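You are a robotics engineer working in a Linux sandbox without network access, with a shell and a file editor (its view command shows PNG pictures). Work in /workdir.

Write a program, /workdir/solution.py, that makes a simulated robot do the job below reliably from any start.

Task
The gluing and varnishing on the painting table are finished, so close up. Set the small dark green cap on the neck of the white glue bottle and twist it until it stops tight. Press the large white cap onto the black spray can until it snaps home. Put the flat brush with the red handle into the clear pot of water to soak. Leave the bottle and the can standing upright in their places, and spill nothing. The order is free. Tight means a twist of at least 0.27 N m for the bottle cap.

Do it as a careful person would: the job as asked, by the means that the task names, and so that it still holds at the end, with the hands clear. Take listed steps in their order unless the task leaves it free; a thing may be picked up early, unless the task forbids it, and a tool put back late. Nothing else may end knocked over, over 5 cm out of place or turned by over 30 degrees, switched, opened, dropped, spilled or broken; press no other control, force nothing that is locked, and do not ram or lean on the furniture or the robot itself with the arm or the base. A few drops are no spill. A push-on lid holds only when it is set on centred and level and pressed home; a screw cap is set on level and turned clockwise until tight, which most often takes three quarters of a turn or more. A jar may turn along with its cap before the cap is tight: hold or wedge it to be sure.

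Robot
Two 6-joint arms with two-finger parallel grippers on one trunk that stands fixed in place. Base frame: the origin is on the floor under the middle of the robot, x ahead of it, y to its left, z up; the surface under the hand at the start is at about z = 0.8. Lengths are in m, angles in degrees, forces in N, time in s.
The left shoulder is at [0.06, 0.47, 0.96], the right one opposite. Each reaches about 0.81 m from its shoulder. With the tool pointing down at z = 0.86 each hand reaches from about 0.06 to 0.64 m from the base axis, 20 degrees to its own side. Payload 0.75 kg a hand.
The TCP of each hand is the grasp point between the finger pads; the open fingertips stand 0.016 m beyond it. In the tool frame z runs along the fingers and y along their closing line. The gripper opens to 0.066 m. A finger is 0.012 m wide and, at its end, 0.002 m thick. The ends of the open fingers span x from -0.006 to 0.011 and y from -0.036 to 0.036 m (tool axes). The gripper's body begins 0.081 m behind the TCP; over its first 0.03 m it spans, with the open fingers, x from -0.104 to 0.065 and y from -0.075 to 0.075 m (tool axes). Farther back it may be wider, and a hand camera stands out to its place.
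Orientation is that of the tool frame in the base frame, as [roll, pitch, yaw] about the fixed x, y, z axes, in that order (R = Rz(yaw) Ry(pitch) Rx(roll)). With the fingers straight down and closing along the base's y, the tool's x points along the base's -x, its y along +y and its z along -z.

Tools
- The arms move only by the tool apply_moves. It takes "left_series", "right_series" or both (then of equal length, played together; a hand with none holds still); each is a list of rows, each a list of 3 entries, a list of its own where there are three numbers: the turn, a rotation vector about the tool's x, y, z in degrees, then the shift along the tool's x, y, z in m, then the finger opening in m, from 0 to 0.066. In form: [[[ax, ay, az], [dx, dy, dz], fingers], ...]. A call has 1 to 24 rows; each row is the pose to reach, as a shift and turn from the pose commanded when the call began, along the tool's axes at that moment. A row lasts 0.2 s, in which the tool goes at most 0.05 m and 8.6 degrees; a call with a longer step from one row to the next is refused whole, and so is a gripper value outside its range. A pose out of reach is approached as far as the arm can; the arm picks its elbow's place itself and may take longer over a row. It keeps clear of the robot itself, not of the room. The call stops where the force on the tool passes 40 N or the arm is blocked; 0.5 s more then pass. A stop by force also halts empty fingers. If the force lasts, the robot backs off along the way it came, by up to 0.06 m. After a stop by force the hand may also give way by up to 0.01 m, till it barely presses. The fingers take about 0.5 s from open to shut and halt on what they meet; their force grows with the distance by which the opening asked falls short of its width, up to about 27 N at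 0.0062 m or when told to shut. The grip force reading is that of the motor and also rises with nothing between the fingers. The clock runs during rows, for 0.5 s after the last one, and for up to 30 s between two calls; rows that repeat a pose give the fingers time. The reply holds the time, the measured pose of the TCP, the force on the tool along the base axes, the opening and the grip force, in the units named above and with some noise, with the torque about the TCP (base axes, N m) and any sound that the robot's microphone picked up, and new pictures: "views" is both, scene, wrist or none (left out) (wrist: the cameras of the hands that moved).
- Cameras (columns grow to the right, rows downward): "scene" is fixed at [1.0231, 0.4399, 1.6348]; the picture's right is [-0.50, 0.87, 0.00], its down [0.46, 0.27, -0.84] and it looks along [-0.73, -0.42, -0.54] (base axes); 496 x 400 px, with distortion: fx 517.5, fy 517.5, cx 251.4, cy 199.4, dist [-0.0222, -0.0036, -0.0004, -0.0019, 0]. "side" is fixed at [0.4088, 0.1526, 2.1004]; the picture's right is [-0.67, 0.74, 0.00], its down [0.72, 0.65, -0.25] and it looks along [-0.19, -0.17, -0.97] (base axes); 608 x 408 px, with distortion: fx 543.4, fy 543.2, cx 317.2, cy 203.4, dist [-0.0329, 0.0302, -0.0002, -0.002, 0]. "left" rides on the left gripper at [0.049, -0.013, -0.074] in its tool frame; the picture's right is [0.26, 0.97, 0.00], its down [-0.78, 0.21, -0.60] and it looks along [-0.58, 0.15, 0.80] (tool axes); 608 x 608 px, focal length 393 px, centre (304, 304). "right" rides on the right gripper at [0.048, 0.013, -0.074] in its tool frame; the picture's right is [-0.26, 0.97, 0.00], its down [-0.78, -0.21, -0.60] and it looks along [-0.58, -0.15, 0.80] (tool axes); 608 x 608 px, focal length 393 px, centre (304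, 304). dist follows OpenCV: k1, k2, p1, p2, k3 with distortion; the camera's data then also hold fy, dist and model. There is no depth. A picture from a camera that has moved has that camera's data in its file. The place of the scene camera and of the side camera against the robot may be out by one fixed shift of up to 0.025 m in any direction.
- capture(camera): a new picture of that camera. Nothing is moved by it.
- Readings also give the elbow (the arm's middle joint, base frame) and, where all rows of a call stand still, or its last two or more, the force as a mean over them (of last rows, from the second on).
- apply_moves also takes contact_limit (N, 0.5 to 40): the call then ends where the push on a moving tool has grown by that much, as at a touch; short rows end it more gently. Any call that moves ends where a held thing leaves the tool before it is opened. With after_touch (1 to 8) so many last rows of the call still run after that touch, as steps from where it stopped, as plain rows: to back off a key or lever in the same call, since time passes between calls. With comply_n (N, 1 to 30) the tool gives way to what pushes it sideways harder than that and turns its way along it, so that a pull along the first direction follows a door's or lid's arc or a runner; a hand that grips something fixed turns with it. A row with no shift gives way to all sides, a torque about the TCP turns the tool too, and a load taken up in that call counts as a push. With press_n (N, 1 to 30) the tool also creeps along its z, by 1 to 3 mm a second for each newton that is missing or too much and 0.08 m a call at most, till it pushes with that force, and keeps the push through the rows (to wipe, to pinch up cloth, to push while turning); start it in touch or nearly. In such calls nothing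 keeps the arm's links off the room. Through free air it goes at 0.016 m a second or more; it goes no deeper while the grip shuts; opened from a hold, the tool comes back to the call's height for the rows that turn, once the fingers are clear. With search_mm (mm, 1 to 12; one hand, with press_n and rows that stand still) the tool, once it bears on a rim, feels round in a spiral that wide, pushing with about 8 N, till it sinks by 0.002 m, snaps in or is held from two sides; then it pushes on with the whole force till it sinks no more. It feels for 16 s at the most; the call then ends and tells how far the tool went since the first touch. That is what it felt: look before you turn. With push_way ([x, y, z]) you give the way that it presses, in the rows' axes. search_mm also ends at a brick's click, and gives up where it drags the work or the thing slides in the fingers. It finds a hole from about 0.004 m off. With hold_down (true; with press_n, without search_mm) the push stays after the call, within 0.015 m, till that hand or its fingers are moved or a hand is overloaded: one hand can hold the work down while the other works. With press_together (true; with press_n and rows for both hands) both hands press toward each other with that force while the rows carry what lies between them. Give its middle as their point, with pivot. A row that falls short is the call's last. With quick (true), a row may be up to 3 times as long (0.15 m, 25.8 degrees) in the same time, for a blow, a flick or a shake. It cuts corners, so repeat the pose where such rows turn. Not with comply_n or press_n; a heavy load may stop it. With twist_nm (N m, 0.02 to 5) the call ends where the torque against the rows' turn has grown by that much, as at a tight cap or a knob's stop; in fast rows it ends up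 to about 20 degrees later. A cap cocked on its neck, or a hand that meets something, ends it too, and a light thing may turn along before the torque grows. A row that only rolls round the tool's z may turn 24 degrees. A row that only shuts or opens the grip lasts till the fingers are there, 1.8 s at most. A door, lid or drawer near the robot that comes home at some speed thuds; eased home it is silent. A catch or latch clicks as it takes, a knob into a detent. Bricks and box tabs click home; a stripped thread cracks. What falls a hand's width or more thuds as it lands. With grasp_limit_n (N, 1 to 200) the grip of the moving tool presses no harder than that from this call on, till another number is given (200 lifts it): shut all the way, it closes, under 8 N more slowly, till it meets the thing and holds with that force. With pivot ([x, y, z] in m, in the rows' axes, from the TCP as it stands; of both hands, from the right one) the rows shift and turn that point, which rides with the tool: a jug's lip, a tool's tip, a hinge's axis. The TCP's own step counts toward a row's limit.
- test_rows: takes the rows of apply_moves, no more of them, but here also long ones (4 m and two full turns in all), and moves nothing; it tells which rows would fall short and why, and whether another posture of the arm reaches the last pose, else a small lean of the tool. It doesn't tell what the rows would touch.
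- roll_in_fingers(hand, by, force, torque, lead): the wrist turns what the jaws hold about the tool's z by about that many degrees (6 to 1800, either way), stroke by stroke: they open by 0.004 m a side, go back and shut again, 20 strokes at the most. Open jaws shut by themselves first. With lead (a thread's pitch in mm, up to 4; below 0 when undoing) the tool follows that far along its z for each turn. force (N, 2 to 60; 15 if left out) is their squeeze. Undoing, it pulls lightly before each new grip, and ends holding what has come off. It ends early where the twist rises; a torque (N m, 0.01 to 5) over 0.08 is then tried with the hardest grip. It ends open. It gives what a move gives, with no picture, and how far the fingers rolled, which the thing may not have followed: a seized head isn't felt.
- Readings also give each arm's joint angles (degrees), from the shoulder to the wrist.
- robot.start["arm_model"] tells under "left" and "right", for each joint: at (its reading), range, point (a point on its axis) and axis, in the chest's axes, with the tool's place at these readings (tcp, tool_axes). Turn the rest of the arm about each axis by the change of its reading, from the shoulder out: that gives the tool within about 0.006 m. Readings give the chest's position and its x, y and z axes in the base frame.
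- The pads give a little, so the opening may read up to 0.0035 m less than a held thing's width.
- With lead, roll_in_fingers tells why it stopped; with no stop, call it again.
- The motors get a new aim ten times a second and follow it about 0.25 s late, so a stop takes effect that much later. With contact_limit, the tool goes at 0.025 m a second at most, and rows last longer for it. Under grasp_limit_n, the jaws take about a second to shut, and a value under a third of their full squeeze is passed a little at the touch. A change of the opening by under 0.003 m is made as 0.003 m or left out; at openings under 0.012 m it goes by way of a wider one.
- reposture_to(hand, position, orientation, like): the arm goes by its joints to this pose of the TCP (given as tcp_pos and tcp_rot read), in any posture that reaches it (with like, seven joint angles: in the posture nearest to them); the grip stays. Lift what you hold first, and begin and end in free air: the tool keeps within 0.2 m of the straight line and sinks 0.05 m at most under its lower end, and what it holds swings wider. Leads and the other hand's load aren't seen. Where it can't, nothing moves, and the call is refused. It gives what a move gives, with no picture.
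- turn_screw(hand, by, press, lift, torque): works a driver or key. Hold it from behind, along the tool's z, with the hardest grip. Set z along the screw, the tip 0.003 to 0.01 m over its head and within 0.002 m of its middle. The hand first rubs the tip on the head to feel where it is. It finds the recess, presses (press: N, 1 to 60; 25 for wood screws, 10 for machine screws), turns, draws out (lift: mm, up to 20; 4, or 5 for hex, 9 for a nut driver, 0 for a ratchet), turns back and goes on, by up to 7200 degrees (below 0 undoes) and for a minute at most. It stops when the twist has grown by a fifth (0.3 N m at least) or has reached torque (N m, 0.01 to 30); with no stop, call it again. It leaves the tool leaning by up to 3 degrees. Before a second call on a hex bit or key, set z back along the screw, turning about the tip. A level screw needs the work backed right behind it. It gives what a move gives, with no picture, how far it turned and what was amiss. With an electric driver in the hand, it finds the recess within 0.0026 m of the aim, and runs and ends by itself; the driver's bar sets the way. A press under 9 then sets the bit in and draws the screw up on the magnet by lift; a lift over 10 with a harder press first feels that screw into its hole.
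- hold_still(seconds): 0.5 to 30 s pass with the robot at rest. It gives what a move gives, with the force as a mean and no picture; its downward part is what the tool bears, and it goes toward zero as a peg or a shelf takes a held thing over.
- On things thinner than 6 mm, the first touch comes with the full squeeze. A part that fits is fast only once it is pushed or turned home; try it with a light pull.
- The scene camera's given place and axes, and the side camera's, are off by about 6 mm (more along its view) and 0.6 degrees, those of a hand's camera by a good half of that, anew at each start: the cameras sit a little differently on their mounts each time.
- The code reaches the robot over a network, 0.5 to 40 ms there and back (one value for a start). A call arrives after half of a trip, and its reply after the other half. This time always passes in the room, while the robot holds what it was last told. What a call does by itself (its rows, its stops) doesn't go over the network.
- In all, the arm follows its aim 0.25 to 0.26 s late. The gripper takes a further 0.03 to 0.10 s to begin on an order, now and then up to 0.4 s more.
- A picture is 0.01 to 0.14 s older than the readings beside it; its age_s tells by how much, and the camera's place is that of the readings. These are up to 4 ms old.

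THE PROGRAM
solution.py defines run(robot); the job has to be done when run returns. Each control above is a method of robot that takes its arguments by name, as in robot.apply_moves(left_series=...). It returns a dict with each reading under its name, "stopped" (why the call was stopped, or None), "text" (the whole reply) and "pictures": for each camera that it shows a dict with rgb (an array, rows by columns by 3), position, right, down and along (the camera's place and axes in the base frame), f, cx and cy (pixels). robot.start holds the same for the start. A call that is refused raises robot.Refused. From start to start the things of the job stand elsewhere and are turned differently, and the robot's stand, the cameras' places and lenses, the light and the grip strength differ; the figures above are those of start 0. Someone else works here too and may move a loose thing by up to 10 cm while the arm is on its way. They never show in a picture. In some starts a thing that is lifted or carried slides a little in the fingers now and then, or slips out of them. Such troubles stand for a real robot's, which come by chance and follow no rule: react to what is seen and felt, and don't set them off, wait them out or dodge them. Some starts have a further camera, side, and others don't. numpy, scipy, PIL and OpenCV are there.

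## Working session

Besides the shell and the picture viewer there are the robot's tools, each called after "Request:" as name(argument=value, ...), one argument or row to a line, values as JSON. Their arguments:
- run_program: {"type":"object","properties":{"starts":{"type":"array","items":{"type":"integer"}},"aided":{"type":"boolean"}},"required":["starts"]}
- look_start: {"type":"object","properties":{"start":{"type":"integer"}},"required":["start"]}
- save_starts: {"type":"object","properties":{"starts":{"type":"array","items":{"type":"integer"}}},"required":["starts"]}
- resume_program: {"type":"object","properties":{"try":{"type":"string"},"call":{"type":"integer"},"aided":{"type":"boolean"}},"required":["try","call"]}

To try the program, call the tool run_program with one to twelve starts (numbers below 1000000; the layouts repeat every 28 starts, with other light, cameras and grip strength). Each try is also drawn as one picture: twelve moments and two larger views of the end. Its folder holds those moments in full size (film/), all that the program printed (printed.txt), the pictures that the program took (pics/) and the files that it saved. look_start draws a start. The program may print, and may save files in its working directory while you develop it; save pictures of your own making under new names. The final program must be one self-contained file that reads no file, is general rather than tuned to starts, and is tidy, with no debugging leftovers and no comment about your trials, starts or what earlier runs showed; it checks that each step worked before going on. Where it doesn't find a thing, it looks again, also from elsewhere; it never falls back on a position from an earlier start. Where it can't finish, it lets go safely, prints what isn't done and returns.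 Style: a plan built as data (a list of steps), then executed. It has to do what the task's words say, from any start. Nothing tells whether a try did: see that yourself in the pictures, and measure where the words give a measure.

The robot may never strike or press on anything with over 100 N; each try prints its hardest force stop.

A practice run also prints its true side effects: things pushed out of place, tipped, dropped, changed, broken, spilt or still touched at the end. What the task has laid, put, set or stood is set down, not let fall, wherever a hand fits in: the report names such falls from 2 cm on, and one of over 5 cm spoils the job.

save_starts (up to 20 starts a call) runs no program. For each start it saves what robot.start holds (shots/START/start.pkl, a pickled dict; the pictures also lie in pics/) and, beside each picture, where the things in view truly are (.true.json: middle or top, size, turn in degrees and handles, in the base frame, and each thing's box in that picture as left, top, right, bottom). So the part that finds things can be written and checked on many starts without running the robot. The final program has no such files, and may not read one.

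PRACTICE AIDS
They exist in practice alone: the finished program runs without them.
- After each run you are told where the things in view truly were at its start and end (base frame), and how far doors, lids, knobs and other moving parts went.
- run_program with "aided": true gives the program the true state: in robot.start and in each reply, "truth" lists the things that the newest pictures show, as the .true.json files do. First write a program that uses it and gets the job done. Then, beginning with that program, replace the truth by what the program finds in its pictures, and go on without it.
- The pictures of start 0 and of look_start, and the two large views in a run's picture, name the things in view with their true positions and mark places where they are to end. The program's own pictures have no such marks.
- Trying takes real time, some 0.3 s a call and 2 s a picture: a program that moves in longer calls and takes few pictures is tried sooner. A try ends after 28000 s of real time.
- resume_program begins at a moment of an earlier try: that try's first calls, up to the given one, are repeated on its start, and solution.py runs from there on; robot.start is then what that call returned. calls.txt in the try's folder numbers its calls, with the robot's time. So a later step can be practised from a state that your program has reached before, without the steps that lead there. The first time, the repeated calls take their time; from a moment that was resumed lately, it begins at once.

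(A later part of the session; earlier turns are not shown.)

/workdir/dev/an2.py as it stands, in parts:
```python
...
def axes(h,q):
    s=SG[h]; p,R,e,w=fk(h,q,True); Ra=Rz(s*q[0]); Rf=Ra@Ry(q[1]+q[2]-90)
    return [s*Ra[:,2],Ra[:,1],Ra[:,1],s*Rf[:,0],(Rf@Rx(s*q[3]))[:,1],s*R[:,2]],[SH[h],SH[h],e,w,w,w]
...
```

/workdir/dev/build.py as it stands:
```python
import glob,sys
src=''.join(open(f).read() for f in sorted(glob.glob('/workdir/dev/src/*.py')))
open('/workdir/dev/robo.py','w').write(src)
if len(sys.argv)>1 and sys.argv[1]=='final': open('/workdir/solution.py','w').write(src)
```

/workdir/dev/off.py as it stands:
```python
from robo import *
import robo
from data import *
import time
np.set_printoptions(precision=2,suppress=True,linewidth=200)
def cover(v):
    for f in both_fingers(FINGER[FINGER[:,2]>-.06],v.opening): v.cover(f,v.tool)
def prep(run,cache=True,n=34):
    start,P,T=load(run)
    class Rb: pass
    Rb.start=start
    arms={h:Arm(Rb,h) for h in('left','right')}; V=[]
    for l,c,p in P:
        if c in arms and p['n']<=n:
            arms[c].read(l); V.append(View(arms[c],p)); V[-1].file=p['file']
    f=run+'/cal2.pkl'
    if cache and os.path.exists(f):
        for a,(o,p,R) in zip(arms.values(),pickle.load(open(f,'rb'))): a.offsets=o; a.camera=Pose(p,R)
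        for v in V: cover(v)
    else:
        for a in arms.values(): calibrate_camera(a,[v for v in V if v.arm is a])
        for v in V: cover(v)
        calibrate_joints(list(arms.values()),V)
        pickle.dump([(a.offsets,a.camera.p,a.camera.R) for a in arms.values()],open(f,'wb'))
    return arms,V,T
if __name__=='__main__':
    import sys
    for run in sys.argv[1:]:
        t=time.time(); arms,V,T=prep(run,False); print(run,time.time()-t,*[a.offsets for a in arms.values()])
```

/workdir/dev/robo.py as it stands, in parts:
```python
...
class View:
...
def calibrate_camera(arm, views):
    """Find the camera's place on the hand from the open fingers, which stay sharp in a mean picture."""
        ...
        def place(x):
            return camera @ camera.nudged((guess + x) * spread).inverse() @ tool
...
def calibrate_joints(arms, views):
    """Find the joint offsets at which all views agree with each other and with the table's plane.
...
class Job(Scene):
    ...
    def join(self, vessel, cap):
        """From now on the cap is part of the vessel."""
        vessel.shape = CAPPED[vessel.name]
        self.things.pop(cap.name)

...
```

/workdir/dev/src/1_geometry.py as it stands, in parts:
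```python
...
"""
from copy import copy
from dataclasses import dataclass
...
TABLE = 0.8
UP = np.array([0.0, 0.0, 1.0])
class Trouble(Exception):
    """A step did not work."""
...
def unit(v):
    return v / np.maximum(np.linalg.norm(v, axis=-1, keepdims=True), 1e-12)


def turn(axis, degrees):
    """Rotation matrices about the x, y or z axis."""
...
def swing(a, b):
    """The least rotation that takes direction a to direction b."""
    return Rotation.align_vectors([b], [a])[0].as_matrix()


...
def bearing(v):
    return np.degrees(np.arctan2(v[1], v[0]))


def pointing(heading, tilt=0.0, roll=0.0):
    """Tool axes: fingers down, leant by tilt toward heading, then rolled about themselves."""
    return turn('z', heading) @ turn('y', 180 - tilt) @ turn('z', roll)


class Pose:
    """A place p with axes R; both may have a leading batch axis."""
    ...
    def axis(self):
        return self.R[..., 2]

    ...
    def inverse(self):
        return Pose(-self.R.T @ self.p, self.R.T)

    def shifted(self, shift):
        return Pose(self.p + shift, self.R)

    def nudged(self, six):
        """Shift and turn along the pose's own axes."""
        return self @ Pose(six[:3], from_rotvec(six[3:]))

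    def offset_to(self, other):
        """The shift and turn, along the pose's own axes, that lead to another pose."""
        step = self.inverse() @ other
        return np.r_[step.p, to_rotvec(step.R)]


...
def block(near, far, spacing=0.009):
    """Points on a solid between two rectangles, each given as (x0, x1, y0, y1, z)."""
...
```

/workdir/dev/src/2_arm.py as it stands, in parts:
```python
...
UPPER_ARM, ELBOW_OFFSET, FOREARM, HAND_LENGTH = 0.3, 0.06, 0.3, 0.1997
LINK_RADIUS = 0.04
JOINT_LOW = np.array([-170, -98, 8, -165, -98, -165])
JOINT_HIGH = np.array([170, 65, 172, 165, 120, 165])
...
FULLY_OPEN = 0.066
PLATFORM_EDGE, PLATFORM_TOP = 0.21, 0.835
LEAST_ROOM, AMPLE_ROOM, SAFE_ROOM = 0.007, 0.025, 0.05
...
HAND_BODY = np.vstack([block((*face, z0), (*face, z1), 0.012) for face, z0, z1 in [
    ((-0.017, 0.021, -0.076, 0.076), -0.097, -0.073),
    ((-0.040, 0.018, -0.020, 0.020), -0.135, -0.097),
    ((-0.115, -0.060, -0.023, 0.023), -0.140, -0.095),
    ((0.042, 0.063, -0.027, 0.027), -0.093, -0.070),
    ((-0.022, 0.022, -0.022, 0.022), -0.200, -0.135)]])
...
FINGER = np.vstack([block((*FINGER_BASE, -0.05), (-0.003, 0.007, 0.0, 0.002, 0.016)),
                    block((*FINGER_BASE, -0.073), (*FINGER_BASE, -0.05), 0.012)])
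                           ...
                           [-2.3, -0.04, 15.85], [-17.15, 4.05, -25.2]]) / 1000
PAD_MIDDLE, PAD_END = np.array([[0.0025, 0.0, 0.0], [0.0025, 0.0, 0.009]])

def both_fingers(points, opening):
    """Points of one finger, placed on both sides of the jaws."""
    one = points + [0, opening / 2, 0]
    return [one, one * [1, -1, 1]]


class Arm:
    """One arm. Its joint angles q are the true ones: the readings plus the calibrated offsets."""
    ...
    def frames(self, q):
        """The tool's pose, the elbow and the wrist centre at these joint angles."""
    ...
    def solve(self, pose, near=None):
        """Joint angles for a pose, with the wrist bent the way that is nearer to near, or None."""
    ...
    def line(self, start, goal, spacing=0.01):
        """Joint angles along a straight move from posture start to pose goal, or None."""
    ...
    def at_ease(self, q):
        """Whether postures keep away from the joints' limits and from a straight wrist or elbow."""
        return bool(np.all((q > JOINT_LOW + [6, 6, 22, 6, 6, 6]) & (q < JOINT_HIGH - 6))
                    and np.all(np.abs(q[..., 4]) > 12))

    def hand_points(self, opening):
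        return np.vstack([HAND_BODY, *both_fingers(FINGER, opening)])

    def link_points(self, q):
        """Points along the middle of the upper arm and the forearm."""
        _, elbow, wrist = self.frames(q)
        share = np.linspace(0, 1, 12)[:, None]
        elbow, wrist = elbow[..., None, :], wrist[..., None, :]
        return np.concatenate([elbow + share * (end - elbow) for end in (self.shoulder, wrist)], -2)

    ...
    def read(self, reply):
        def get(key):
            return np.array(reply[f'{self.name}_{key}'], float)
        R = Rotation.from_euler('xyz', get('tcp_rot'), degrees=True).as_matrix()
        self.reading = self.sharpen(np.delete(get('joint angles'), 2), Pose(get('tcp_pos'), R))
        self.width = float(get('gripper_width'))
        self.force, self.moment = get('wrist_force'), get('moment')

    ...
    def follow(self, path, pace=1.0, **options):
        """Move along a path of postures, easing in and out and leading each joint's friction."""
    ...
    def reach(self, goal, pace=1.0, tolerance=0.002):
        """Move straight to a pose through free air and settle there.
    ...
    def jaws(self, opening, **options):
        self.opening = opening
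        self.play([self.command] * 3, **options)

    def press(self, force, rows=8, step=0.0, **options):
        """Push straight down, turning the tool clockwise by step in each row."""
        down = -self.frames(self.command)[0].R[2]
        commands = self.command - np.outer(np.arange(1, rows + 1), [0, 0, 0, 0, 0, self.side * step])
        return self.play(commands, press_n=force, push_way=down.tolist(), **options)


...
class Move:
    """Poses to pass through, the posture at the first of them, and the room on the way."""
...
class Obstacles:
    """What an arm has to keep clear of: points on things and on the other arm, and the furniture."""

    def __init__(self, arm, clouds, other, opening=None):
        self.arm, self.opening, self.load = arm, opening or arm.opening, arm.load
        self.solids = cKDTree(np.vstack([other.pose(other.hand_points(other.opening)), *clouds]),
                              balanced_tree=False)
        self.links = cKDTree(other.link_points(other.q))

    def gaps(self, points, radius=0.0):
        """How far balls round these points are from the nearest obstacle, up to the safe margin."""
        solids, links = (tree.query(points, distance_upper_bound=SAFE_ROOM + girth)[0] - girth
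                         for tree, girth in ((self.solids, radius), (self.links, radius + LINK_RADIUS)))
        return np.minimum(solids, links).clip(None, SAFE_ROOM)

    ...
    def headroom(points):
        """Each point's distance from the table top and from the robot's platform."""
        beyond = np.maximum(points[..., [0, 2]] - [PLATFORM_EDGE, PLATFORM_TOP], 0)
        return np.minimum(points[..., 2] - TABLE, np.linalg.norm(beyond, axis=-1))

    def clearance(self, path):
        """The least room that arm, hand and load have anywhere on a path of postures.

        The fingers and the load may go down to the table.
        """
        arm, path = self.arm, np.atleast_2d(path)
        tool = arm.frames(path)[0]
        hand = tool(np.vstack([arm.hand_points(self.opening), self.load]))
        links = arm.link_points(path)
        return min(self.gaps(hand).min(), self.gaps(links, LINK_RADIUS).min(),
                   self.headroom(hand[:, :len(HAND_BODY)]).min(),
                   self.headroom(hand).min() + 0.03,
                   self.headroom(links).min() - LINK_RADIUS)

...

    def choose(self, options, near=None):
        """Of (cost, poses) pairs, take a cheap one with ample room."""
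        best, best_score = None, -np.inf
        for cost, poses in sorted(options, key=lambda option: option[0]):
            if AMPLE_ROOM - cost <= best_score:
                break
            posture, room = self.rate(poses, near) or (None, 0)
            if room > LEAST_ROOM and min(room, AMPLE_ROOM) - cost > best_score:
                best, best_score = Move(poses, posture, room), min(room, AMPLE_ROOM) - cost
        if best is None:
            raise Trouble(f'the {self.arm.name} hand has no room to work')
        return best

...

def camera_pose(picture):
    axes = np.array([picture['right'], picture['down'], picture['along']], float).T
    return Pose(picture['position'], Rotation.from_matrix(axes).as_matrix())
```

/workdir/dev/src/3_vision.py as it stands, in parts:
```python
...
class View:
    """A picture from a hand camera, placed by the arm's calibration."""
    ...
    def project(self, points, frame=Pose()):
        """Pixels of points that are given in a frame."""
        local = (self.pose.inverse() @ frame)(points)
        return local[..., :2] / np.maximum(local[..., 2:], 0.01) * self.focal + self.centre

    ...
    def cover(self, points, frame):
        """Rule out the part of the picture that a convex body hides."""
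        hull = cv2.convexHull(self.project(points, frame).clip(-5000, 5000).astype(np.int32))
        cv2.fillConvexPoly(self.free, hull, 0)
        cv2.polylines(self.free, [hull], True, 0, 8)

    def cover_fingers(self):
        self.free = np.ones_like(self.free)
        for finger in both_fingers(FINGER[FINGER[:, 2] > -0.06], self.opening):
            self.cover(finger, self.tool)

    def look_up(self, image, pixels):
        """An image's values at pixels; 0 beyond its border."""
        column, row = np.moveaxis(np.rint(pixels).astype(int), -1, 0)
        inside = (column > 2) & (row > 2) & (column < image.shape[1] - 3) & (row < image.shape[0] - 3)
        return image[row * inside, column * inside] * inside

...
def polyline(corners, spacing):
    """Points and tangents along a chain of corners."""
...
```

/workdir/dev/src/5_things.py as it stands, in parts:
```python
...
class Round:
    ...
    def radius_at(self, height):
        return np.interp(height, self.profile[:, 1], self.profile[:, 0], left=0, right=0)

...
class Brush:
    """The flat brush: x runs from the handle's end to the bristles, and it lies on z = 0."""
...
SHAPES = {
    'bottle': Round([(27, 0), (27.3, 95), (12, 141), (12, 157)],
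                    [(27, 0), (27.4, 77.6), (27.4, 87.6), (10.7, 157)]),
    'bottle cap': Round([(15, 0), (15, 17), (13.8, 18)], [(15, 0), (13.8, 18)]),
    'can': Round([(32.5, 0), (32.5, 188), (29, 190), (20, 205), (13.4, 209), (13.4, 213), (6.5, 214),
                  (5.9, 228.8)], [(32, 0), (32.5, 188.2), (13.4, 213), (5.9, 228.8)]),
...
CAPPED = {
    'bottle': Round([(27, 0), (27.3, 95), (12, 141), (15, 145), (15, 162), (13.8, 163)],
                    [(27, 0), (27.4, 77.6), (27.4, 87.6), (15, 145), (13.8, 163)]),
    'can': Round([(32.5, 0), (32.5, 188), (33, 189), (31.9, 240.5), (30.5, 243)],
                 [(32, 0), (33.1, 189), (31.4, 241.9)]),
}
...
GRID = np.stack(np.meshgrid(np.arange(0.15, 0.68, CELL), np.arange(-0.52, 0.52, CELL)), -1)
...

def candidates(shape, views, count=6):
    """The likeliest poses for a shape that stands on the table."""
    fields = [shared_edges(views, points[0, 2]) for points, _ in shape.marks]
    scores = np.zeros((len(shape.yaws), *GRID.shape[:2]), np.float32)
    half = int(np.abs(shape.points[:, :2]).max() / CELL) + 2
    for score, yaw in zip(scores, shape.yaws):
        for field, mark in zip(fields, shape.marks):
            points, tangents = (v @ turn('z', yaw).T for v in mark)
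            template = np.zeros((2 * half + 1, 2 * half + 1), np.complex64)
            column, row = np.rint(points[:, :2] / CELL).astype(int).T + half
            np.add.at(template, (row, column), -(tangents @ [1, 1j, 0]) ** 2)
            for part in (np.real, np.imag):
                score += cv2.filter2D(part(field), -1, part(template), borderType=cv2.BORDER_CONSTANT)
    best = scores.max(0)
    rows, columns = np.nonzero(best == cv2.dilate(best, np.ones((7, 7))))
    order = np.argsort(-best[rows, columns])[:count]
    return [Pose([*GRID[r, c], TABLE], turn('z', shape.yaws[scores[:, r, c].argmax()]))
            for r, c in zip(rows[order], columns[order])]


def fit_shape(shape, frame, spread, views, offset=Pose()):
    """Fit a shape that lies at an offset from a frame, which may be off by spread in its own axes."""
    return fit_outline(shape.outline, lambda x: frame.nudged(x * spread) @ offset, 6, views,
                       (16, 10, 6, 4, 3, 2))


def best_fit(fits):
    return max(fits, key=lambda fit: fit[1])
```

View /workdir/view/a.png

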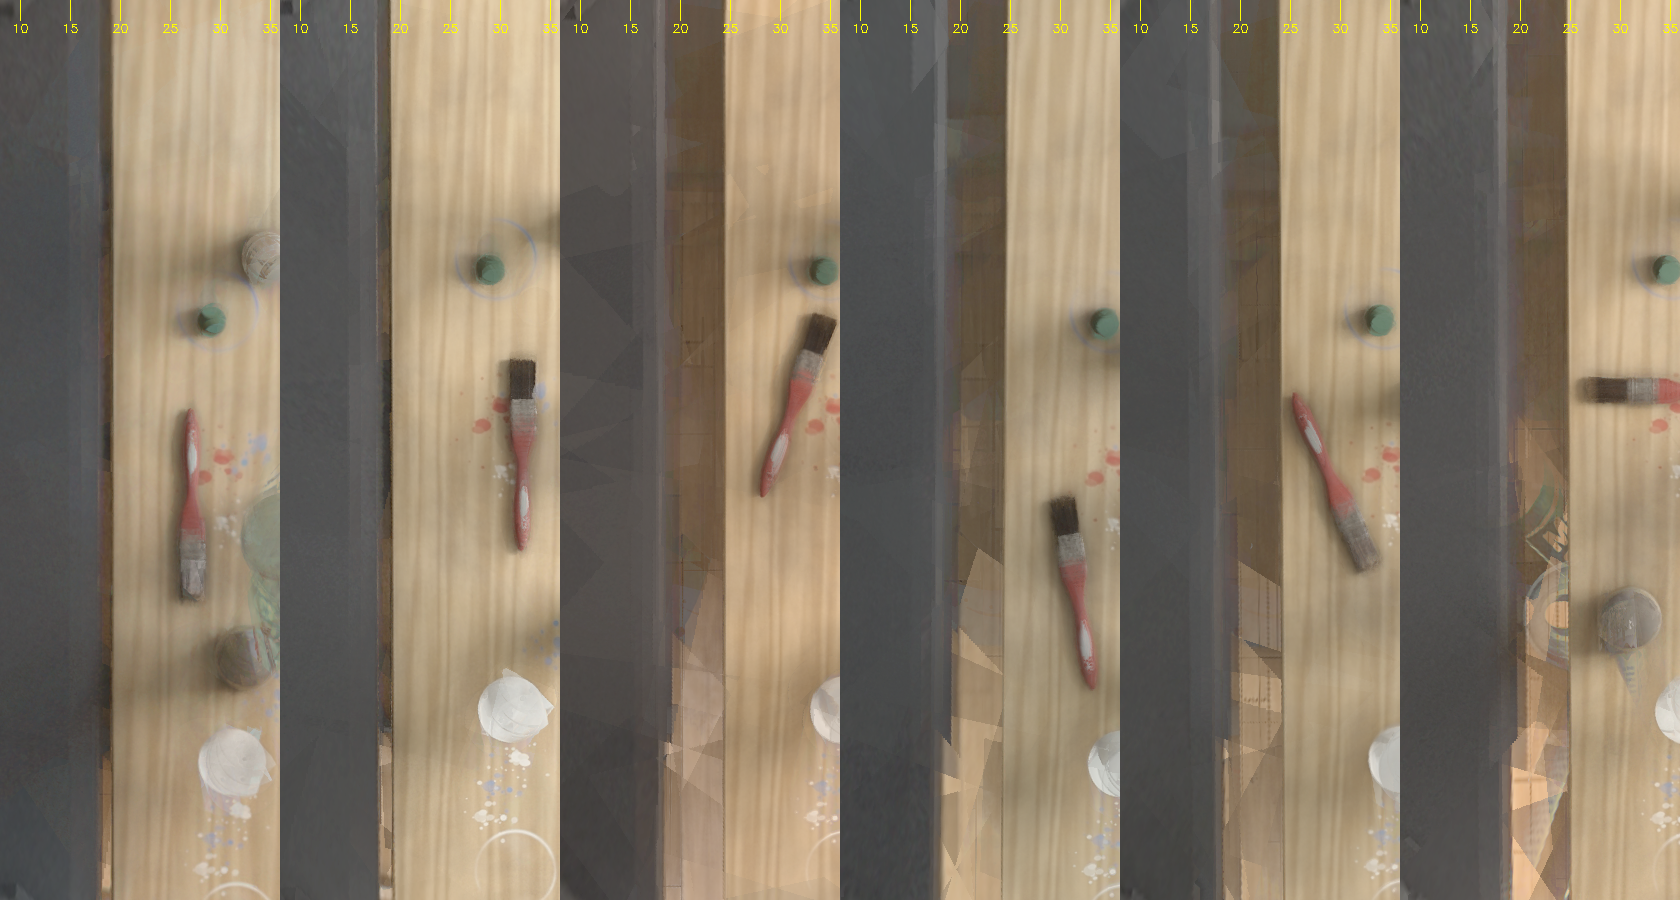

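```bash
cd /workdir/dev; cp -r src src_old1; python - <<'E'
import re
def sub(f,a,b):
    s=open(f).read(); assert s.count(a)==1,(f,a,s.count(a)); open(f,'w').write(s.replace(a,b))
f='src/2_arm.py'
s=open(f).read()
i=s.index('    def clearance(self, path):'); j=s.index('    def choose(self')
s=s[:i]+'''    def clearance(self, path, dip=0.0, stride=1):
        """The room that arm, hand and load have at each posture of a path.

        The fingers and the load may come closer to the table by dip.
        """
        tool, links = self.arm.frames(path)[0], self.arm.link_points(path)
        body, ends = tool(HAND_BODY[::stride]), tool(self.ends[::stride])
        return np.min([room.min(1) for room in (
            self.gaps(body), self.gaps(ends), self.gaps(links, LINK_RADIUS), self.headroom(body),
            self.headroom(ends) + dip, self.headroom(links) - LINK_RADIUS)], axis=0)

    def rate(self, poses, near, needed):
        """The straight move through poses, if the arm can make it with the needed room."""
        arm = self.arm
        last = arm.solve(poses[-1], near)
        if last is None or not arm.at_ease(last) or self.clearance([last], 0.03, 5) <= needed:
            return None
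        path = [arm.solve(poses[0], near)]
        for pose in poses[1:]:
            leg = None if path[-1] is None else arm.line(path[-1], pose, 0.025)
            path.extend([None] if leg is None else leg[1:])
        if path[-1] is None or not arm.at_ease(np.array(path)):
            return None
        for stride in (7, 1):
            room = self.clearance(path, 0.03, stride).min()
            if room <= needed:
                return None
        return Move(poses, path[0], room)

'''+s[j:]
i=s.index('    def choose(self'); j=s.index('def camera_pose')
s=s[:i]+'''    def choose(self, options, near=None, least=LEAST_ROOM):
        """Of (cost, poses) pairs, take a cheap one with ample room."""
        best, best_score = None, -np.inf
        for cost, poses in sorted(options, key=lambda option: option[0]):
            if AMPLE_ROOM - cost <= best_score:
                break
            move = self.rate(poses, near, max(least, best_score + cost))
            if move:
                best, best_score = move, min(move.room, AMPLE_ROOM) - cost
        if best is None:
            raise Trouble(f'the {self.arm.name} hand has no room to work')
        return best

    def route(self, goal):
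        """A path of postures from the present one to goal that keeps well clear between its ends."""
        def raised(q, rise, inward):
            """The posture with the arm lifted at the shoulder and folded a little."""
            return np.clip(q + [0, -rise - inward, inward, 0, rise, 0], JOINT_LOW, JOINT_HIGH)

        ends = np.array([self.arm.q, goal])
        at_ends = self.clearance(ends) - 0.003
        detours = [[]] + [[raised(q, rise, inward) for q in postures]
                          for rise in (8, 16, 28, 40) for inward in (0, 20)
                          for postures in ([ends.mean(0)], ends)]
        for wanted in (0.035, 0.02, 0.01):
            for detour in detours:
                stops = [ends[0], *detour, goal]
                path = np.vstack([np.linspace(a, b, int(np.abs(b - a).max() / 3) + 2)
                                  for a, b in zip(stops, stops[1:])])
                away = np.abs(path[:, None] - ends).max(2)
                needed = np.minimum(wanted, (at_ends + 0.02 * wanted * away).min(1))
                if all(np.all(self.clearance(path[::k], stride=k) >= needed[::k]) for k in (4, 1)):
                    return path
        raise Trouble(f'the {self.arm.name} arm has no clear way')


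'''+s[j:]
open(f,'w').write(s)
sub(f,'''    def __init__(self, arm, clouds, other, opening=None):
        self.arm, self.opening, self.load = arm, opening or arm.opening, arm.load
        self.solids = cKDTree(np.vstack([other.pose(other.hand_points(other.opening)), *clouds]),
                              balanced_tree=False)
''','''    def __init__(self, arm, clouds, other, opening, load):
        self.arm, self.ends = arm, np.vstack([*both_fingers(FINGER, opening), load])
        other_hand = other.pose(np.vstack([HAND_BODY, *both_fingers(FINGER, other.width)]))
        self.solids = cKDTree(np.vstack([other_hand, *clouds]), balanced_tree=False)
''')
sub(f,'''    def hand_points(self, opening):
        return np.vstack([HAND_BODY, *both_fingers(FINGER, opening)])

''','')
sub(f,"LINK_RADIUS = 0.04","LINK_RADIUS = 0.035")
sub(f,"PLATFORM_EDGE, PLATFORM_TOP = 0.21, 0.835","PLATFORM_EDGE, PLATFORM_TOP = 0.195, 0.825")
sub(f,"PAD_MIDDLE, PAD_END = np.array([[0.0025, 0.0, 0.0], [0.0025, 0.0, 0.009]])","PAD_MIDDLE, PAD_END, PAD_TIP = np.array([[0.0025, 0.0, z] for z in (0.0, 0.009, 0.0115)])")
f='src/3_vision.py'
sub(f,'''        hull = cv2.convexHull(self.project(points, frame).clip(-5000, 5000).astype(np.int32))
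        cv2.fillConvexPoly(self.free, hull, 0)
        cv2.polylines(self.free, [hull], True, 0, 8)
''','''        points = points[(self.pose.inverse() @ frame)(points)[:, 2] > 0.005]
        if len(points):
            hull = cv2.convexHull(self.project(points, frame).clip(-5000, 5000).astype(np.int32))
            cv2.fillConvexPoly(self.free, hull, 0)
            cv2.polylines(self.free, [hull], True, 0, 8)
''')
f='src/5_things.py'
sub(f,'''def candidates(shape''','''def table_edge(views):
    """The x at which the bright table top begins."""
    strip = np.insert(GRID[np.abs(GRID[:, 0, 1]) < 0.3, :100], 2, TABLE, axis=2)
    shades = []
    for view in views:
        pixels = view.project(strip)
        seen = view.look_up(view.free, pixels)
        shades.append(np.where(seen, view.look_up(view.image[..., 0], pixels), np.nan))
    profile = np.nanpercentile(shades, 35, axis=(0, 1))
    rise = profile[4:] - profile[:-4]
    return strip[0, np.nonzero(rise > 0.6 * np.nanmax(rise))[0][-1] + 1, 0]


def candidates(shape''')
E
cat > src/6_scene.py <<'E'
# ---------------------------------------------------------------- the scene

SURVEY = np.array([[72, 14, 50, -26, 114, -10], [52, -8, 90, -30, 102, -42],
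                   [60, -28, 104, -28, 95, -62], [2, -30, 100, 25, 98, -85],
                   [10, 13, 58, 31, 108, -125], [28, 15, 55, 31, 112, 100],
                   [30, -20, 92, 0, 106, 45]], float)
PARKED = SURVEY[-1]
WORK_AREA = block((0.25, 0.55, -0.3, 0.3, 0), (0.25, 0.55, -0.3, 0.3, 0), 0.02)
SEEN, SURELY_SEEN = 0.4, 0.55  # shares of an outline that have to lie on edges
VANTAGE_SHIFTS = np.array([(x, y, z) for x in np.linspace(-0.15, 0.15, 13)
                           for y in np.linspace(-0.15, 0.15, 13) for z in (0.03, 0.06, 0.1, 0.14)])
SLIPS = [np.zeros(6)] + [1.5 * sign * np.eye(6)[k] for k in (0, 2, 4) for sign in (1, -1)]


def has_moved(before, after):
    step = before.offset_to(after)
    return np.linalg.norm(step[:3]) > 0.008 or np.linalg.norm(step[3:]) > 5


class Thing:
    def __init__(self, name):
        self.name, self.shape = name, SHAPES[name]
        self.pose = None


class Scene:
    """Where the things and the arms are, and how to look for them and get to them."""

    def __init__(self, robot):
        self.robot = robot
        self.arms = self.left, self.right = Arm(robot, 'left'), Arm(robot, 'right')
        self.things = {name: Thing(name) for name in SHAPES}
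        self.table_edge = None

    def bearer(self, thing):
        return next((arm for arm in self.arms if arm.held is thing), None)

    def pose_of(self, thing):
        arm = self.bearer(thing)
        return arm.pose @ arm.hold if arm else thing.pose

    def cloud(self, thing):
        pose = self.pose_of(thing)
        return pose(thing.shape.points) if pose else WORK_AREA + UP * (TABLE + thing.shape.height)

    def others(self, *things):
        return [other for other in self.things.values() if other not in things]

    def partner(self, arm):
        return self.left if arm is self.right else self.right

    def nearest_arm(self, point):
        return min(self.arms, key=lambda arm: np.linalg.norm(point - arm.shoulder))

    def obstacles(self, arm, *spared, opening=None):
        """What is in an arm's way. The spared things do not count, be they held or not."""
        clouds = [self.cloud(thing) for thing in self.others(arm.held, *spared)]
        load = arm.load[:0] if arm.held in spared else arm.load
        return Obstacles(arm, clouds, self.partner(arm), opening or arm.width, load)

    def travel(self, arm, posture):
        stopped = arm.follow(self.obstacles(arm).route(posture))
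        if stopped:
            raise Trouble(f'the {arm.name} arm was stopped: {stopped}')

    def park(self):
        for arm in self.arms:
            if np.abs(arm.q - PARKED).max() > 10:
                self.travel(arm, PARKED)

    # Looking

    def snap(self, arm):
        view = View(arm, self.robot.capture(camera=arm.name)['pictures'][arm.name])
        view.cover_fingers()
        return view

    def unhidden(self, view, thing):
        """A copy of the view without what stands between the camera and a thing."""
        def distance(other):
            return np.linalg.norm((self.pose_of(other).p - view.pose.p)[:2])

        view, partner = copy(view), self.partner(view.arm)
        view.free = view.free.copy()
        for other in self.others(thing):
            pose = self.pose_of(other)
            if pose and not other.shape.clear and (other is view.arm.held or (
                    thing.pose and other.shape.height > 0.1 and distance(other) < distance(thing))):
                view.cover(other.shape.points, pose)
        if partner.opening == 0:
            for finger in both_fingers(FINGER, partner.width):
                view.cover(finger, partner.pose)
        return view

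    def locate(self, thing, views):
        """Find a thing that stands on the table; tell whether it was seen."""
        spread = np.array([0.005, 0.005, 0.002, 0, 0, 3 * (len(thing.shape.yaws) > 1)])
        views = [self.unhidden(view, thing) for view in views]
        guesses = candidates(thing.shape, views) + [thing.pose] * bool(thing.pose)
        pose, support = best_fit(fit_shape(thing.shape, guess, spread, views) for guess in guesses)
        stayed = thing.pose and not has_moved(thing.pose, pose)
        if support < (SEEN if stayed or len(views) > 2 else SURELY_SEEN):
            return False
        thing.pose = pose
        return True

    def look_around(self, arm):
        views = []
        for posture in SURVEY:
            self.travel(arm, posture)
            views.append(self.snap(arm))
        return views

    def survey(self):
        """Look at the table from all sides, calibrate the arms and find every thing."""
        views = [View(arm, self.robot.start['pictures'][arm.name]) for arm in self.arms]
        self.travel(self.right, PARKED)
        for arm in self.arms:
            views += self.look_around(arm)
            calibrate_camera(arm, [view for view in views if view.arm is arm])
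        for view in views:
            view.cover_fingers()
        calibrate_joints(self.arms, views)
        self.table_edge = table_edge(views)
        missing = [name for name, thing in self.things.items() if not self.locate(thing, views)]
        if missing:
            raise Trouble('did not find the ' + ', the '.join(missing))

    def search(self, arm, thing):
        """Look for a thing all over the table, and bring the other loose things up to date."""
        views = self.look_around(arm)
        for other in self.others(thing, self.left.held, self.right.held):
            self.locate(other, views)
        if not self.locate(thing, views):
            raise Trouble(f'did not find the {thing.name}')

    def vantage(self, arm, thing, move):
        """A posture close to a move's start from which the hand's camera sees the top of a thing."""
        mask = View(arm, self.robot.start['pictures'][arm.name])
        mask.cover_fingers()
        mask.cover(arm.load, mask.tool)
        goal = move.poses[0]
        top = thing.pose(np.vstack([points for points, _ in thing.shape.marks
                                    if points[0, 2] > thing.shape.height - 0.045]))
        options = []
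        for angle in (0, 45, -45, 90, -90):
            R = turn('z', angle) @ goal.R
            pixels = mask.project((top - goal.p - VANTAGE_SHIFTS[:, None]) @ R, mask.tool)
            for shift, share in zip(VANTAGE_SHIFTS, mask.look_up(mask.free, pixels).mean(1)):
                cost = 0.15 * (1 - share) + 0.2 * np.linalg.norm(shift) + 2e-4 * abs(angle)
                options.append((cost, [Pose(goal.p + shift, R), goal]))
        return self.obstacles(arm).choose(options, move.posture).posture

    def approach(self, arm, thing, plan):
        """Go close to a thing and make sure of its place.

        plan() gives the move to be made at the thing. Its poses are returned for the place where
        the thing was last seen.
        """
        for _ in range(5):
            move, before = plan(), thing.pose
            self.travel(arm, self.vantage(arm, thing, move))
            if not self.locate(thing, [self.snap(arm)]):
                self.search(arm, thing)
            elif not has_moved(before, thing.pose):
                return [thing.pose @ before.inverse() @ pose for pose in move.poses]
        raise Trouble(f'could not make sure where the {thing.name} is')

    # Handling

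    def close_on(self, arm, thing, plan, opening, width):
        """Close the jaws on a thing. plan() gives the poses that lead up to the grasp."""
        arm.jaws(opening)
        *lead, short, grasp = self.approach(arm, thing, plan)
        for pose in (*lead, short):
            arm.reach(pose, 0.5)
        before = thing.pose
        if not self.locate(thing, [self.snap(arm)]) or has_moved(before, thing.pose):
            raise Trouble(f'the {thing.name} is no longer there')
        short, grasp = (thing.pose @ before.inverse() @ pose for pose in (short, grasp))
        arm.reach(short, 0.3, 0.0007)
        arm.reach(grasp, 0.25)
        arm.jaws(0.0)
        if not width - 0.006 < arm.width < width + 0.004:
            raise Trouble(f'the jaws missed the {thing.name}')

    def pick_up(self, arm, thing, plan, opening, width, height=0.025):
        self.close_on(arm, thing, plan, opening, width)
        arm.held, arm.hold = thing, arm.pose.inverse() @ thing.pose
        arm.reach(arm.pose.shifted(height * UP), 0.4)
        self.check_hold(arm)

    def check_hold(self, arm):
        """See how the held thing sits in the jaws now."""
        view = self.snap(arm)
        spread = np.array([0.004, 0.001, 0.004, 1, 6, 1])
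        pose, support = best_fit(
            fit_shape(arm.held.shape, view.tool.nudged(guess * spread), spread, [view], arm.hold)
            for guess in SLIPS)
        if support < SEEN:
            raise Trouble(f'the {arm.held.name} does not sit properly in the jaws')
        arm.hold = view.tool.inverse() @ pose

    def let_go(self, arm, opening, distance=0.04):
        """Open the jaws and draw the fingers back."""
        if arm.held:
            arm.held.pose = arm.pose @ arm.hold
        arm.held = None
        arm.jaws(opening)
        for way in (-arm.pose.axis, unit(UP - arm.pose.axis), unit(arm.shoulder - arm.pose.p) + UP):
            path = arm.line(arm.q, arm.pose.shifted(distance * way))
            if path is not None:
                arm.follow(path, 0.4)
                return


E
cat > src/7_job.py <<'E'
# ---------------------------------------------------------------- the job

SMALL_OPENING = 0.048  # for the bottle's neck, its cap and the brush
CAN_RIM, CAP_SEAT = 0.189, 0.148  # heights at which the caps' lower edges come to rest
CAP_GRIP = 0.02  # the tool's height over the bottle cap's lower edge
BRUSH_LEAN = 20
WRIST_BENT_BACK = [0, 0, 0, 0, -40, 0]
WOUND_UP = 150  # the wrist's roll at the start of a screwing stroke
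TIGHT = 0.4  # N m, with a margin over what is asked for the friction in the reading
SPOT_SHIFTS = sorted((np.array([x, y, 0]) * 0.02 for x in range(-13, 8) for y in range(-13, 11)),
                     key=np.linalg.norm)


def from_above(arm, point, tilts=(0,)):
    """Ways for a hand to come down on a point: their costs and tool axes."""
    outward = bearing(point - arm.shoulder)
    return [(2e-4 * tilt + 4e-5 * abs(angle), pointing(outward + angle, tilt))
            for tilt in tilts for angle in range(-150, 151, 10)]


def placing(arm, R, point):
    """The tool pose, with axes close to R, at which the held thing stands level on a point."""
    R = swing(R @ arm.hold.axis, UP) @ R
    return Pose(point - R @ arm.hold.p, R)


def backward(pose):
    """The level direction of the hand's camera side."""
    return unit(np.cross(pose.R[:, 1], -UP))


class Job(Scene):
    def __init__(self, robot):
        super().__init__(robot)
        self.can, self.can_cap, self.bottle, self.bottle_cap, self.pot, self.brush = (
            self.things[name] for name in ('can', 'can cap', 'bottle', 'bottle cap', 'pot', 'brush'))
        self.bottle_home = self.twister = None

    # Both caps

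    def offer_cap(self, arm, vessel, height):
        """Bring the held cap, level and centred, down to a height on its vessel."""
        def poses(R):
            return [placing(arm, R, vessel.pose.p + UP * z) for z in (vessel.shape.height + 0.015, height)]

        def plan():
            tilt = np.degrees(np.arcsin(arm.hold.axis[0]))
            options = [(cost, poses(R @ turn('y', tilt))) for cost, R in from_above(arm, vessel.pose.p)]
            return self.obstacles(arm, vessel).choose(options)

        R = self.approach(arm, vessel, plan)[0].R
        self.check_hold(arm)
        above, close = poses(R)
        arm.reach(above, 0.6)
        self.snap(arm)
        arm.reach(close, 0.3, 0.0007)

    def leave_cap(self, arm, vessel, opening):
        """Let go of the cap, which is part of the vessel from now on."""
        cap = arm.held
        self.let_go(arm, opening)
        vessel.shape = CAPPED[vessel.name]
        self.things.pop(cap.name)

    # The spray can

    def take_can_cap(self):
        """The cap is nearly as wide as the jaws, so they sweep onto it from the side."""
        arm, cap = self.nearest_arm(self.can_cap.pose.p), self.can_cap
        over_can = self.can.pose.p + UP * 0.33
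        for tilt in range(0, 61, 10):
            posture = arm.solve(Pose(over_can, pointing(bearing(over_can - arm.shoulder), tilt)))
            if posture is not None and arm.at_ease(posture):
                break

        def plan():
            point, options = cap.pose.p + UP * 0.042, []
            for cost, R in from_above(arm, point, [tilt, tilt + 15, tilt + 30]):
                grasp = Pose(point, R) @ Pose(-PAD_MIDDLE)
                beside = grasp.shifted(0.03 * backward(grasp))
                options.append((cost, [beside.shifted(0.04 * UP), beside, grasp]))
            return self.obstacles(arm, cap, opening=FULLY_OPEN).choose(options)

        self.pick_up(arm, cap, plan, FULLY_OPEN, 0.066)

    def press_can_cap(self):
        arm = self.bearer(self.can_cap)
        self.offer_cap(arm, self.can, CAN_RIM + 0.008)
        for force in (8, 14, 20, 26):
            arm.press(force, 10)
            if 'snap' in arm.report:
                break
        else:
            raise Trouble('the can cap did not snap home')
        arm.press(1)
        self.leave_cap(arm, self.can, FULLY_OPEN)

    # The brush

    def plan_dip(self, arm, hold):
        """The brush goes in at the pot's middle and ends leaning away from the hand."""
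        pot, options = self.pot, []
        for angle in range(-150, 151, 15):
            heading = turn('z', bearing(arm.shoulder - pot.pose.p) + angle)
            R = heading @ turn('y', 90 - BRUSH_LEAN)
            tips = pot.pose.p + np.array([[0, 0, pot.shape.height + 0.02], [0.015, 0, 0.011]]) @ heading.T
            options.append((6e-5 * abs(angle),
                            [Pose(tip - R @ Brush.TIP, R) @ hold.inverse() for tip in tips]))
        return self.obstacles(arm, self.brush, opening=SMALL_OPENING).choose(options)

    def plan_brush_grasp(self, arm):
        """A grasp on the handle, leant toward the bristles, with which the brush can be dipped."""
        brush, options = self.brush, []
        for tilt in range(40, -11, -10):
            for roll in (0, 180):
                grasp = brush.pose @ Pose(Brush.GRIP, pointing(0, tilt, roll)) @ Pose(-PAD_TIP)
                with suppress(Trouble):
                    room = min(self.plan_dip(arm, grasp.inverse() @ brush.pose).room, AMPLE_ROOM)
                    options.append((2e-4 * abs(tilt - 30) + AMPLE_ROOM - room,
                                    [grasp.shifted(0.025 * UP), grasp]))
        return self.obstacles(arm, brush, opening=SMALL_OPENING).choose(options)

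    def take_brush(self):
        def room(arm):
            with suppress(Trouble):
                return min(self.plan_brush_grasp(arm).room, AMPLE_ROOM)
            return 0

        nearest = self.nearest_arm(self.brush.pose.p + self.brush.pose.R @ Brush.GRIP)
        arm = max((nearest, self.partner(nearest)), key=room)
        self.pick_up(arm, self.brush, lambda: self.plan_brush_grasp(arm), SMALL_OPENING, 0.016, 0.04)

    def dip_brush(self):
        arm = self.bearer(self.brush)
        self.approach(arm, self.pot, lambda: self.plan_dip(arm, arm.hold))
        self.check_hold(arm)
        entry, inside = self.plan_dip(arm, arm.hold).poses
        arm.reach(entry, 0.5)
        self.snap(arm)
        arm.reach(inside, 0.4)
        self.snap(arm)
        self.let_go(arm, SMALL_OPENING, 0.06)
        self.snap(arm)

    # The glue bottle

    def plan_bottle_grasp(self, arm, spot):
        """A grasp on the bottle's top with which it can be carried to a spot."""
        point, options = self.bottle.pose.p + UP * (self.bottle.shape.height - 0.007), []
        way = self.bottle_way(arm, spot)
        for cost, R in from_above(arm, point, (0, 12, 24, 36, 48)):
            grasp = Pose(point, R) @ Pose(-PAD_END)
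            options.append((cost, [grasp.shifted(shift) for shift in (0.025 * UP, 0, *way)]))
        move = self.obstacles(arm, self.bottle, opening=SMALL_OPENING).choose(options)
        return Move(move.poses[:2], move.posture, move.room)

    def bottle_way(self, arm, spot):
        """Shifts that take the bottle to a spot, just above the table."""
        obstacles, shift = self.obstacles(arm, self.bottle), (spot - self.bottle.pose.p) * [1, 1, 0]
        cloud = self.bottle.pose(self.bottle.shape.points[::5])
        for height, bend in ((0.012, 0), (0.012, 0.05), (0.012, -0.05), (0.04, 0),
                             (0.012, 0.1), (0.012, -0.1)):
            middle = shift / 2 + bend * unit(np.cross(UP, shift))
            way = [height * UP, height * UP + middle, height * UP + shift, shift]
            if (self.is_on_table(self.bottle.pose.p + middle)
                    and obstacles.gaps(cloud + polyline(way, 0.01)[0][:, None]).min() > 0.012):
                return way
        raise Trouble('there is no clear way for the bottle')

    def is_on_table(self, spot):
        return spot[0] > self.table_edge + self.bottle.shape.radius + 0.015

    def carry_bottle(self, arm, spot):
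        bottle = self.bottle
        width = 2 * bottle.shape.radius_at(bottle.shape.height - 0.007)
        self.pick_up(arm, bottle, lambda: self.plan_bottle_grasp(arm, spot), SMALL_OPENING, width, 0.012)
        R = arm.pose.R
        for shift in self.bottle_way(arm, spot)[1:]:
            arm.reach(placing(arm, R, bottle.pose.p + shift), 0.4)
        arm.press(1)
        self.let_go(arm, SMALL_OPENING)
        bottle.pose = Pose([*bottle.pose.p[:2], TABLE])
        if not self.locate(bottle, [self.snap(arm)]):
            raise Trouble('the bottle does not stand where it was set down')

    def plan_cap_grasp(self, arm):
        point = self.bottle_cap.pose.p + UP * CAP_GRIP
        options = [(cost, [Pose(point + 0.02 * UP, R), Pose(point, R)])
                   for cost, R in from_above(arm, point)]
        return self.obstacles(arm, self.bottle_cap, opening=SMALL_OPENING).choose(options)

    def plan_side_grasp(self, arm, least=LEAST_ROOM):
        point, options = self.bottle.pose.p + UP * 0.078, []
        for angle in range(-40, 41, 8):
            grasp = Pose(point, pointing(bearing(point - arm.shoulder) + angle, 82))
            grasp = grasp @ Pose(-PAD_MIDDLE + [0, 0, 0.004])
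            options.append((1e-4 * abs(angle), [grasp @ Pose([0, 0, -0.06]), grasp]))
        obstacles = self.obstacles(arm, self.bottle, self.bottle_cap, opening=FULLY_OPEN)
        return obstacles.choose(options, WRIST_BENT_BACK, least)

    def plan_screwing(self, arm):
        """Come down on the cap with the wrist wound up and with room for a whole stroke."""
        point = self.bottle.pose.p + UP * (CAP_SEAT + CAP_GRIP)
        R = pointing(bearing(point - arm.shoulder), 0, -WOUND_UP)
        poses = [Pose(point + 0.025 * UP, R)] + [Pose(point, R @ turn('z', roll))
                                                 for roll in np.linspace(0, 2 * WOUND_UP, 4)]
        move = self.obstacles(arm, self.bottle, opening=SMALL_OPENING).choose([(0, poses)])
        return Move(poses[:2], move.posture, move.room)

    def suits(self, arm, shift, room):
        """Whether the bottle can be shifted so, and both hands then have this much room at it."""
        bottle, here = self.bottle, self.bottle.pose
        try:
            bottle.pose = here.shifted(shift)
            self.plan_side_grasp(self.partner(arm), room)
            if self.plan_screwing(arm).room < room or self.plan_cap_grasp(arm).room < room:
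                return False
            bottle.pose = here
            return not shift.any() or bool(self.plan_bottle_grasp(arm, here.p + shift))
        except Trouble:
            return False
        finally:
            bottle.pose = here

    def bring_bottle(self):
        """Unless both hands can work on the bottle where it stands, move it to where they can."""
        arm = self.twister = self.nearest_arm(self.bottle.pose.p)
        here = self.bottle.pose.p
        for room, farthest in ((0.013, 0), (0.018, 0.15), (0.014, 0.3), (LEAST_ROOM, 0.3)):
            for shift in SPOT_SHIFTS:
                if (np.linalg.norm(shift) <= farthest and self.is_on_table(here + shift)
                        and self.suits(arm, shift, room)):
                    if shift.any():
                        self.bottle_home = here if self.bottle_home is None else self.bottle_home
                        self.carry_bottle(arm, here + shift)
                    return
        raise Trouble('there is no spot where both hands can work on the bottle')

    def take_bottle_cap(self):
        arm = self.twister
        self.pick_up(arm, self.bottle_cap, lambda: self.plan_cap_grasp(arm), SMALL_OPENING, 0.03)

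    def set_bottle_cap(self):
        arm, bottle = self.twister, self.bottle
        self.offer_cap(arm, bottle, bottle.shape.height + 0.003)
        for options in ({}, {'search_mm': 4}):
            arm.press(5, 12, **options)
            if (arm.pose @ arm.hold).p[2] - bottle.pose.p[2] < CAP_SEAT + 0.004:
                break
        else:
            raise Trouble('the bottle cap did not slip over the neck')
        arm.press(1)
        self.leave_cap(arm, bottle, SMALL_OPENING)

    def hold_bottle(self):
        arm = self.partner(self.twister)
        self.close_on(arm, self.bottle, lambda: self.plan_side_grasp(arm), FULLY_OPEN, 0.054)

    def grip_bottle_cap(self):
        arm = self.twister
        self.close_on(arm, self.bottle, lambda: self.plan_screwing(arm), SMALL_OPENING, 0.03)

    def release_bottle(self):
        self.let_go(self.twister, SMALL_OPENING)
        self.let_go(self.partner(self.twister), FULLY_OPEN, 0.07)

    def return_bottle(self):
        if self.bottle_home is not None:
            self.carry_bottle(self.twister, self.bottle_home)


E
sed -i 's/^from copy import copy/from contextlib import suppress\nfrom copy import copy/' src/1_geometry.py
python build.py; cat > edge.py <<'E'
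from off import *
for run in sorted(glob.glob('../runs/01[235]_*')):
    arms,V,T=prep(run)
    t=time.time(); print(run,table_edge(V),T['bottle cap']['centre'][0]-.1,time.time()-t)
E
export OMP_NUM_THREADS=1; timeout 500 python edge.py
```

```text
../runs/012_start0 0.19400000000000003 0.18999999999999997 0.05605459213256836
../runs/012_start1 0.19200000000000003 0.18999999999999997 0.05394148826599121
../runs/013_start2 0.24600000000000008 0.24000000000000002 0.054285287857055664
../runs/013_start3 0.24600000000000008 0.24000000000000002 0.051822662353515625
../runs/015_start4 0.24200000000000008 0.24000000000000002 0.038485050201416016
../runs/015_start5 0.24800000000000008 0.24000000000000002 0.0388638973236084
```

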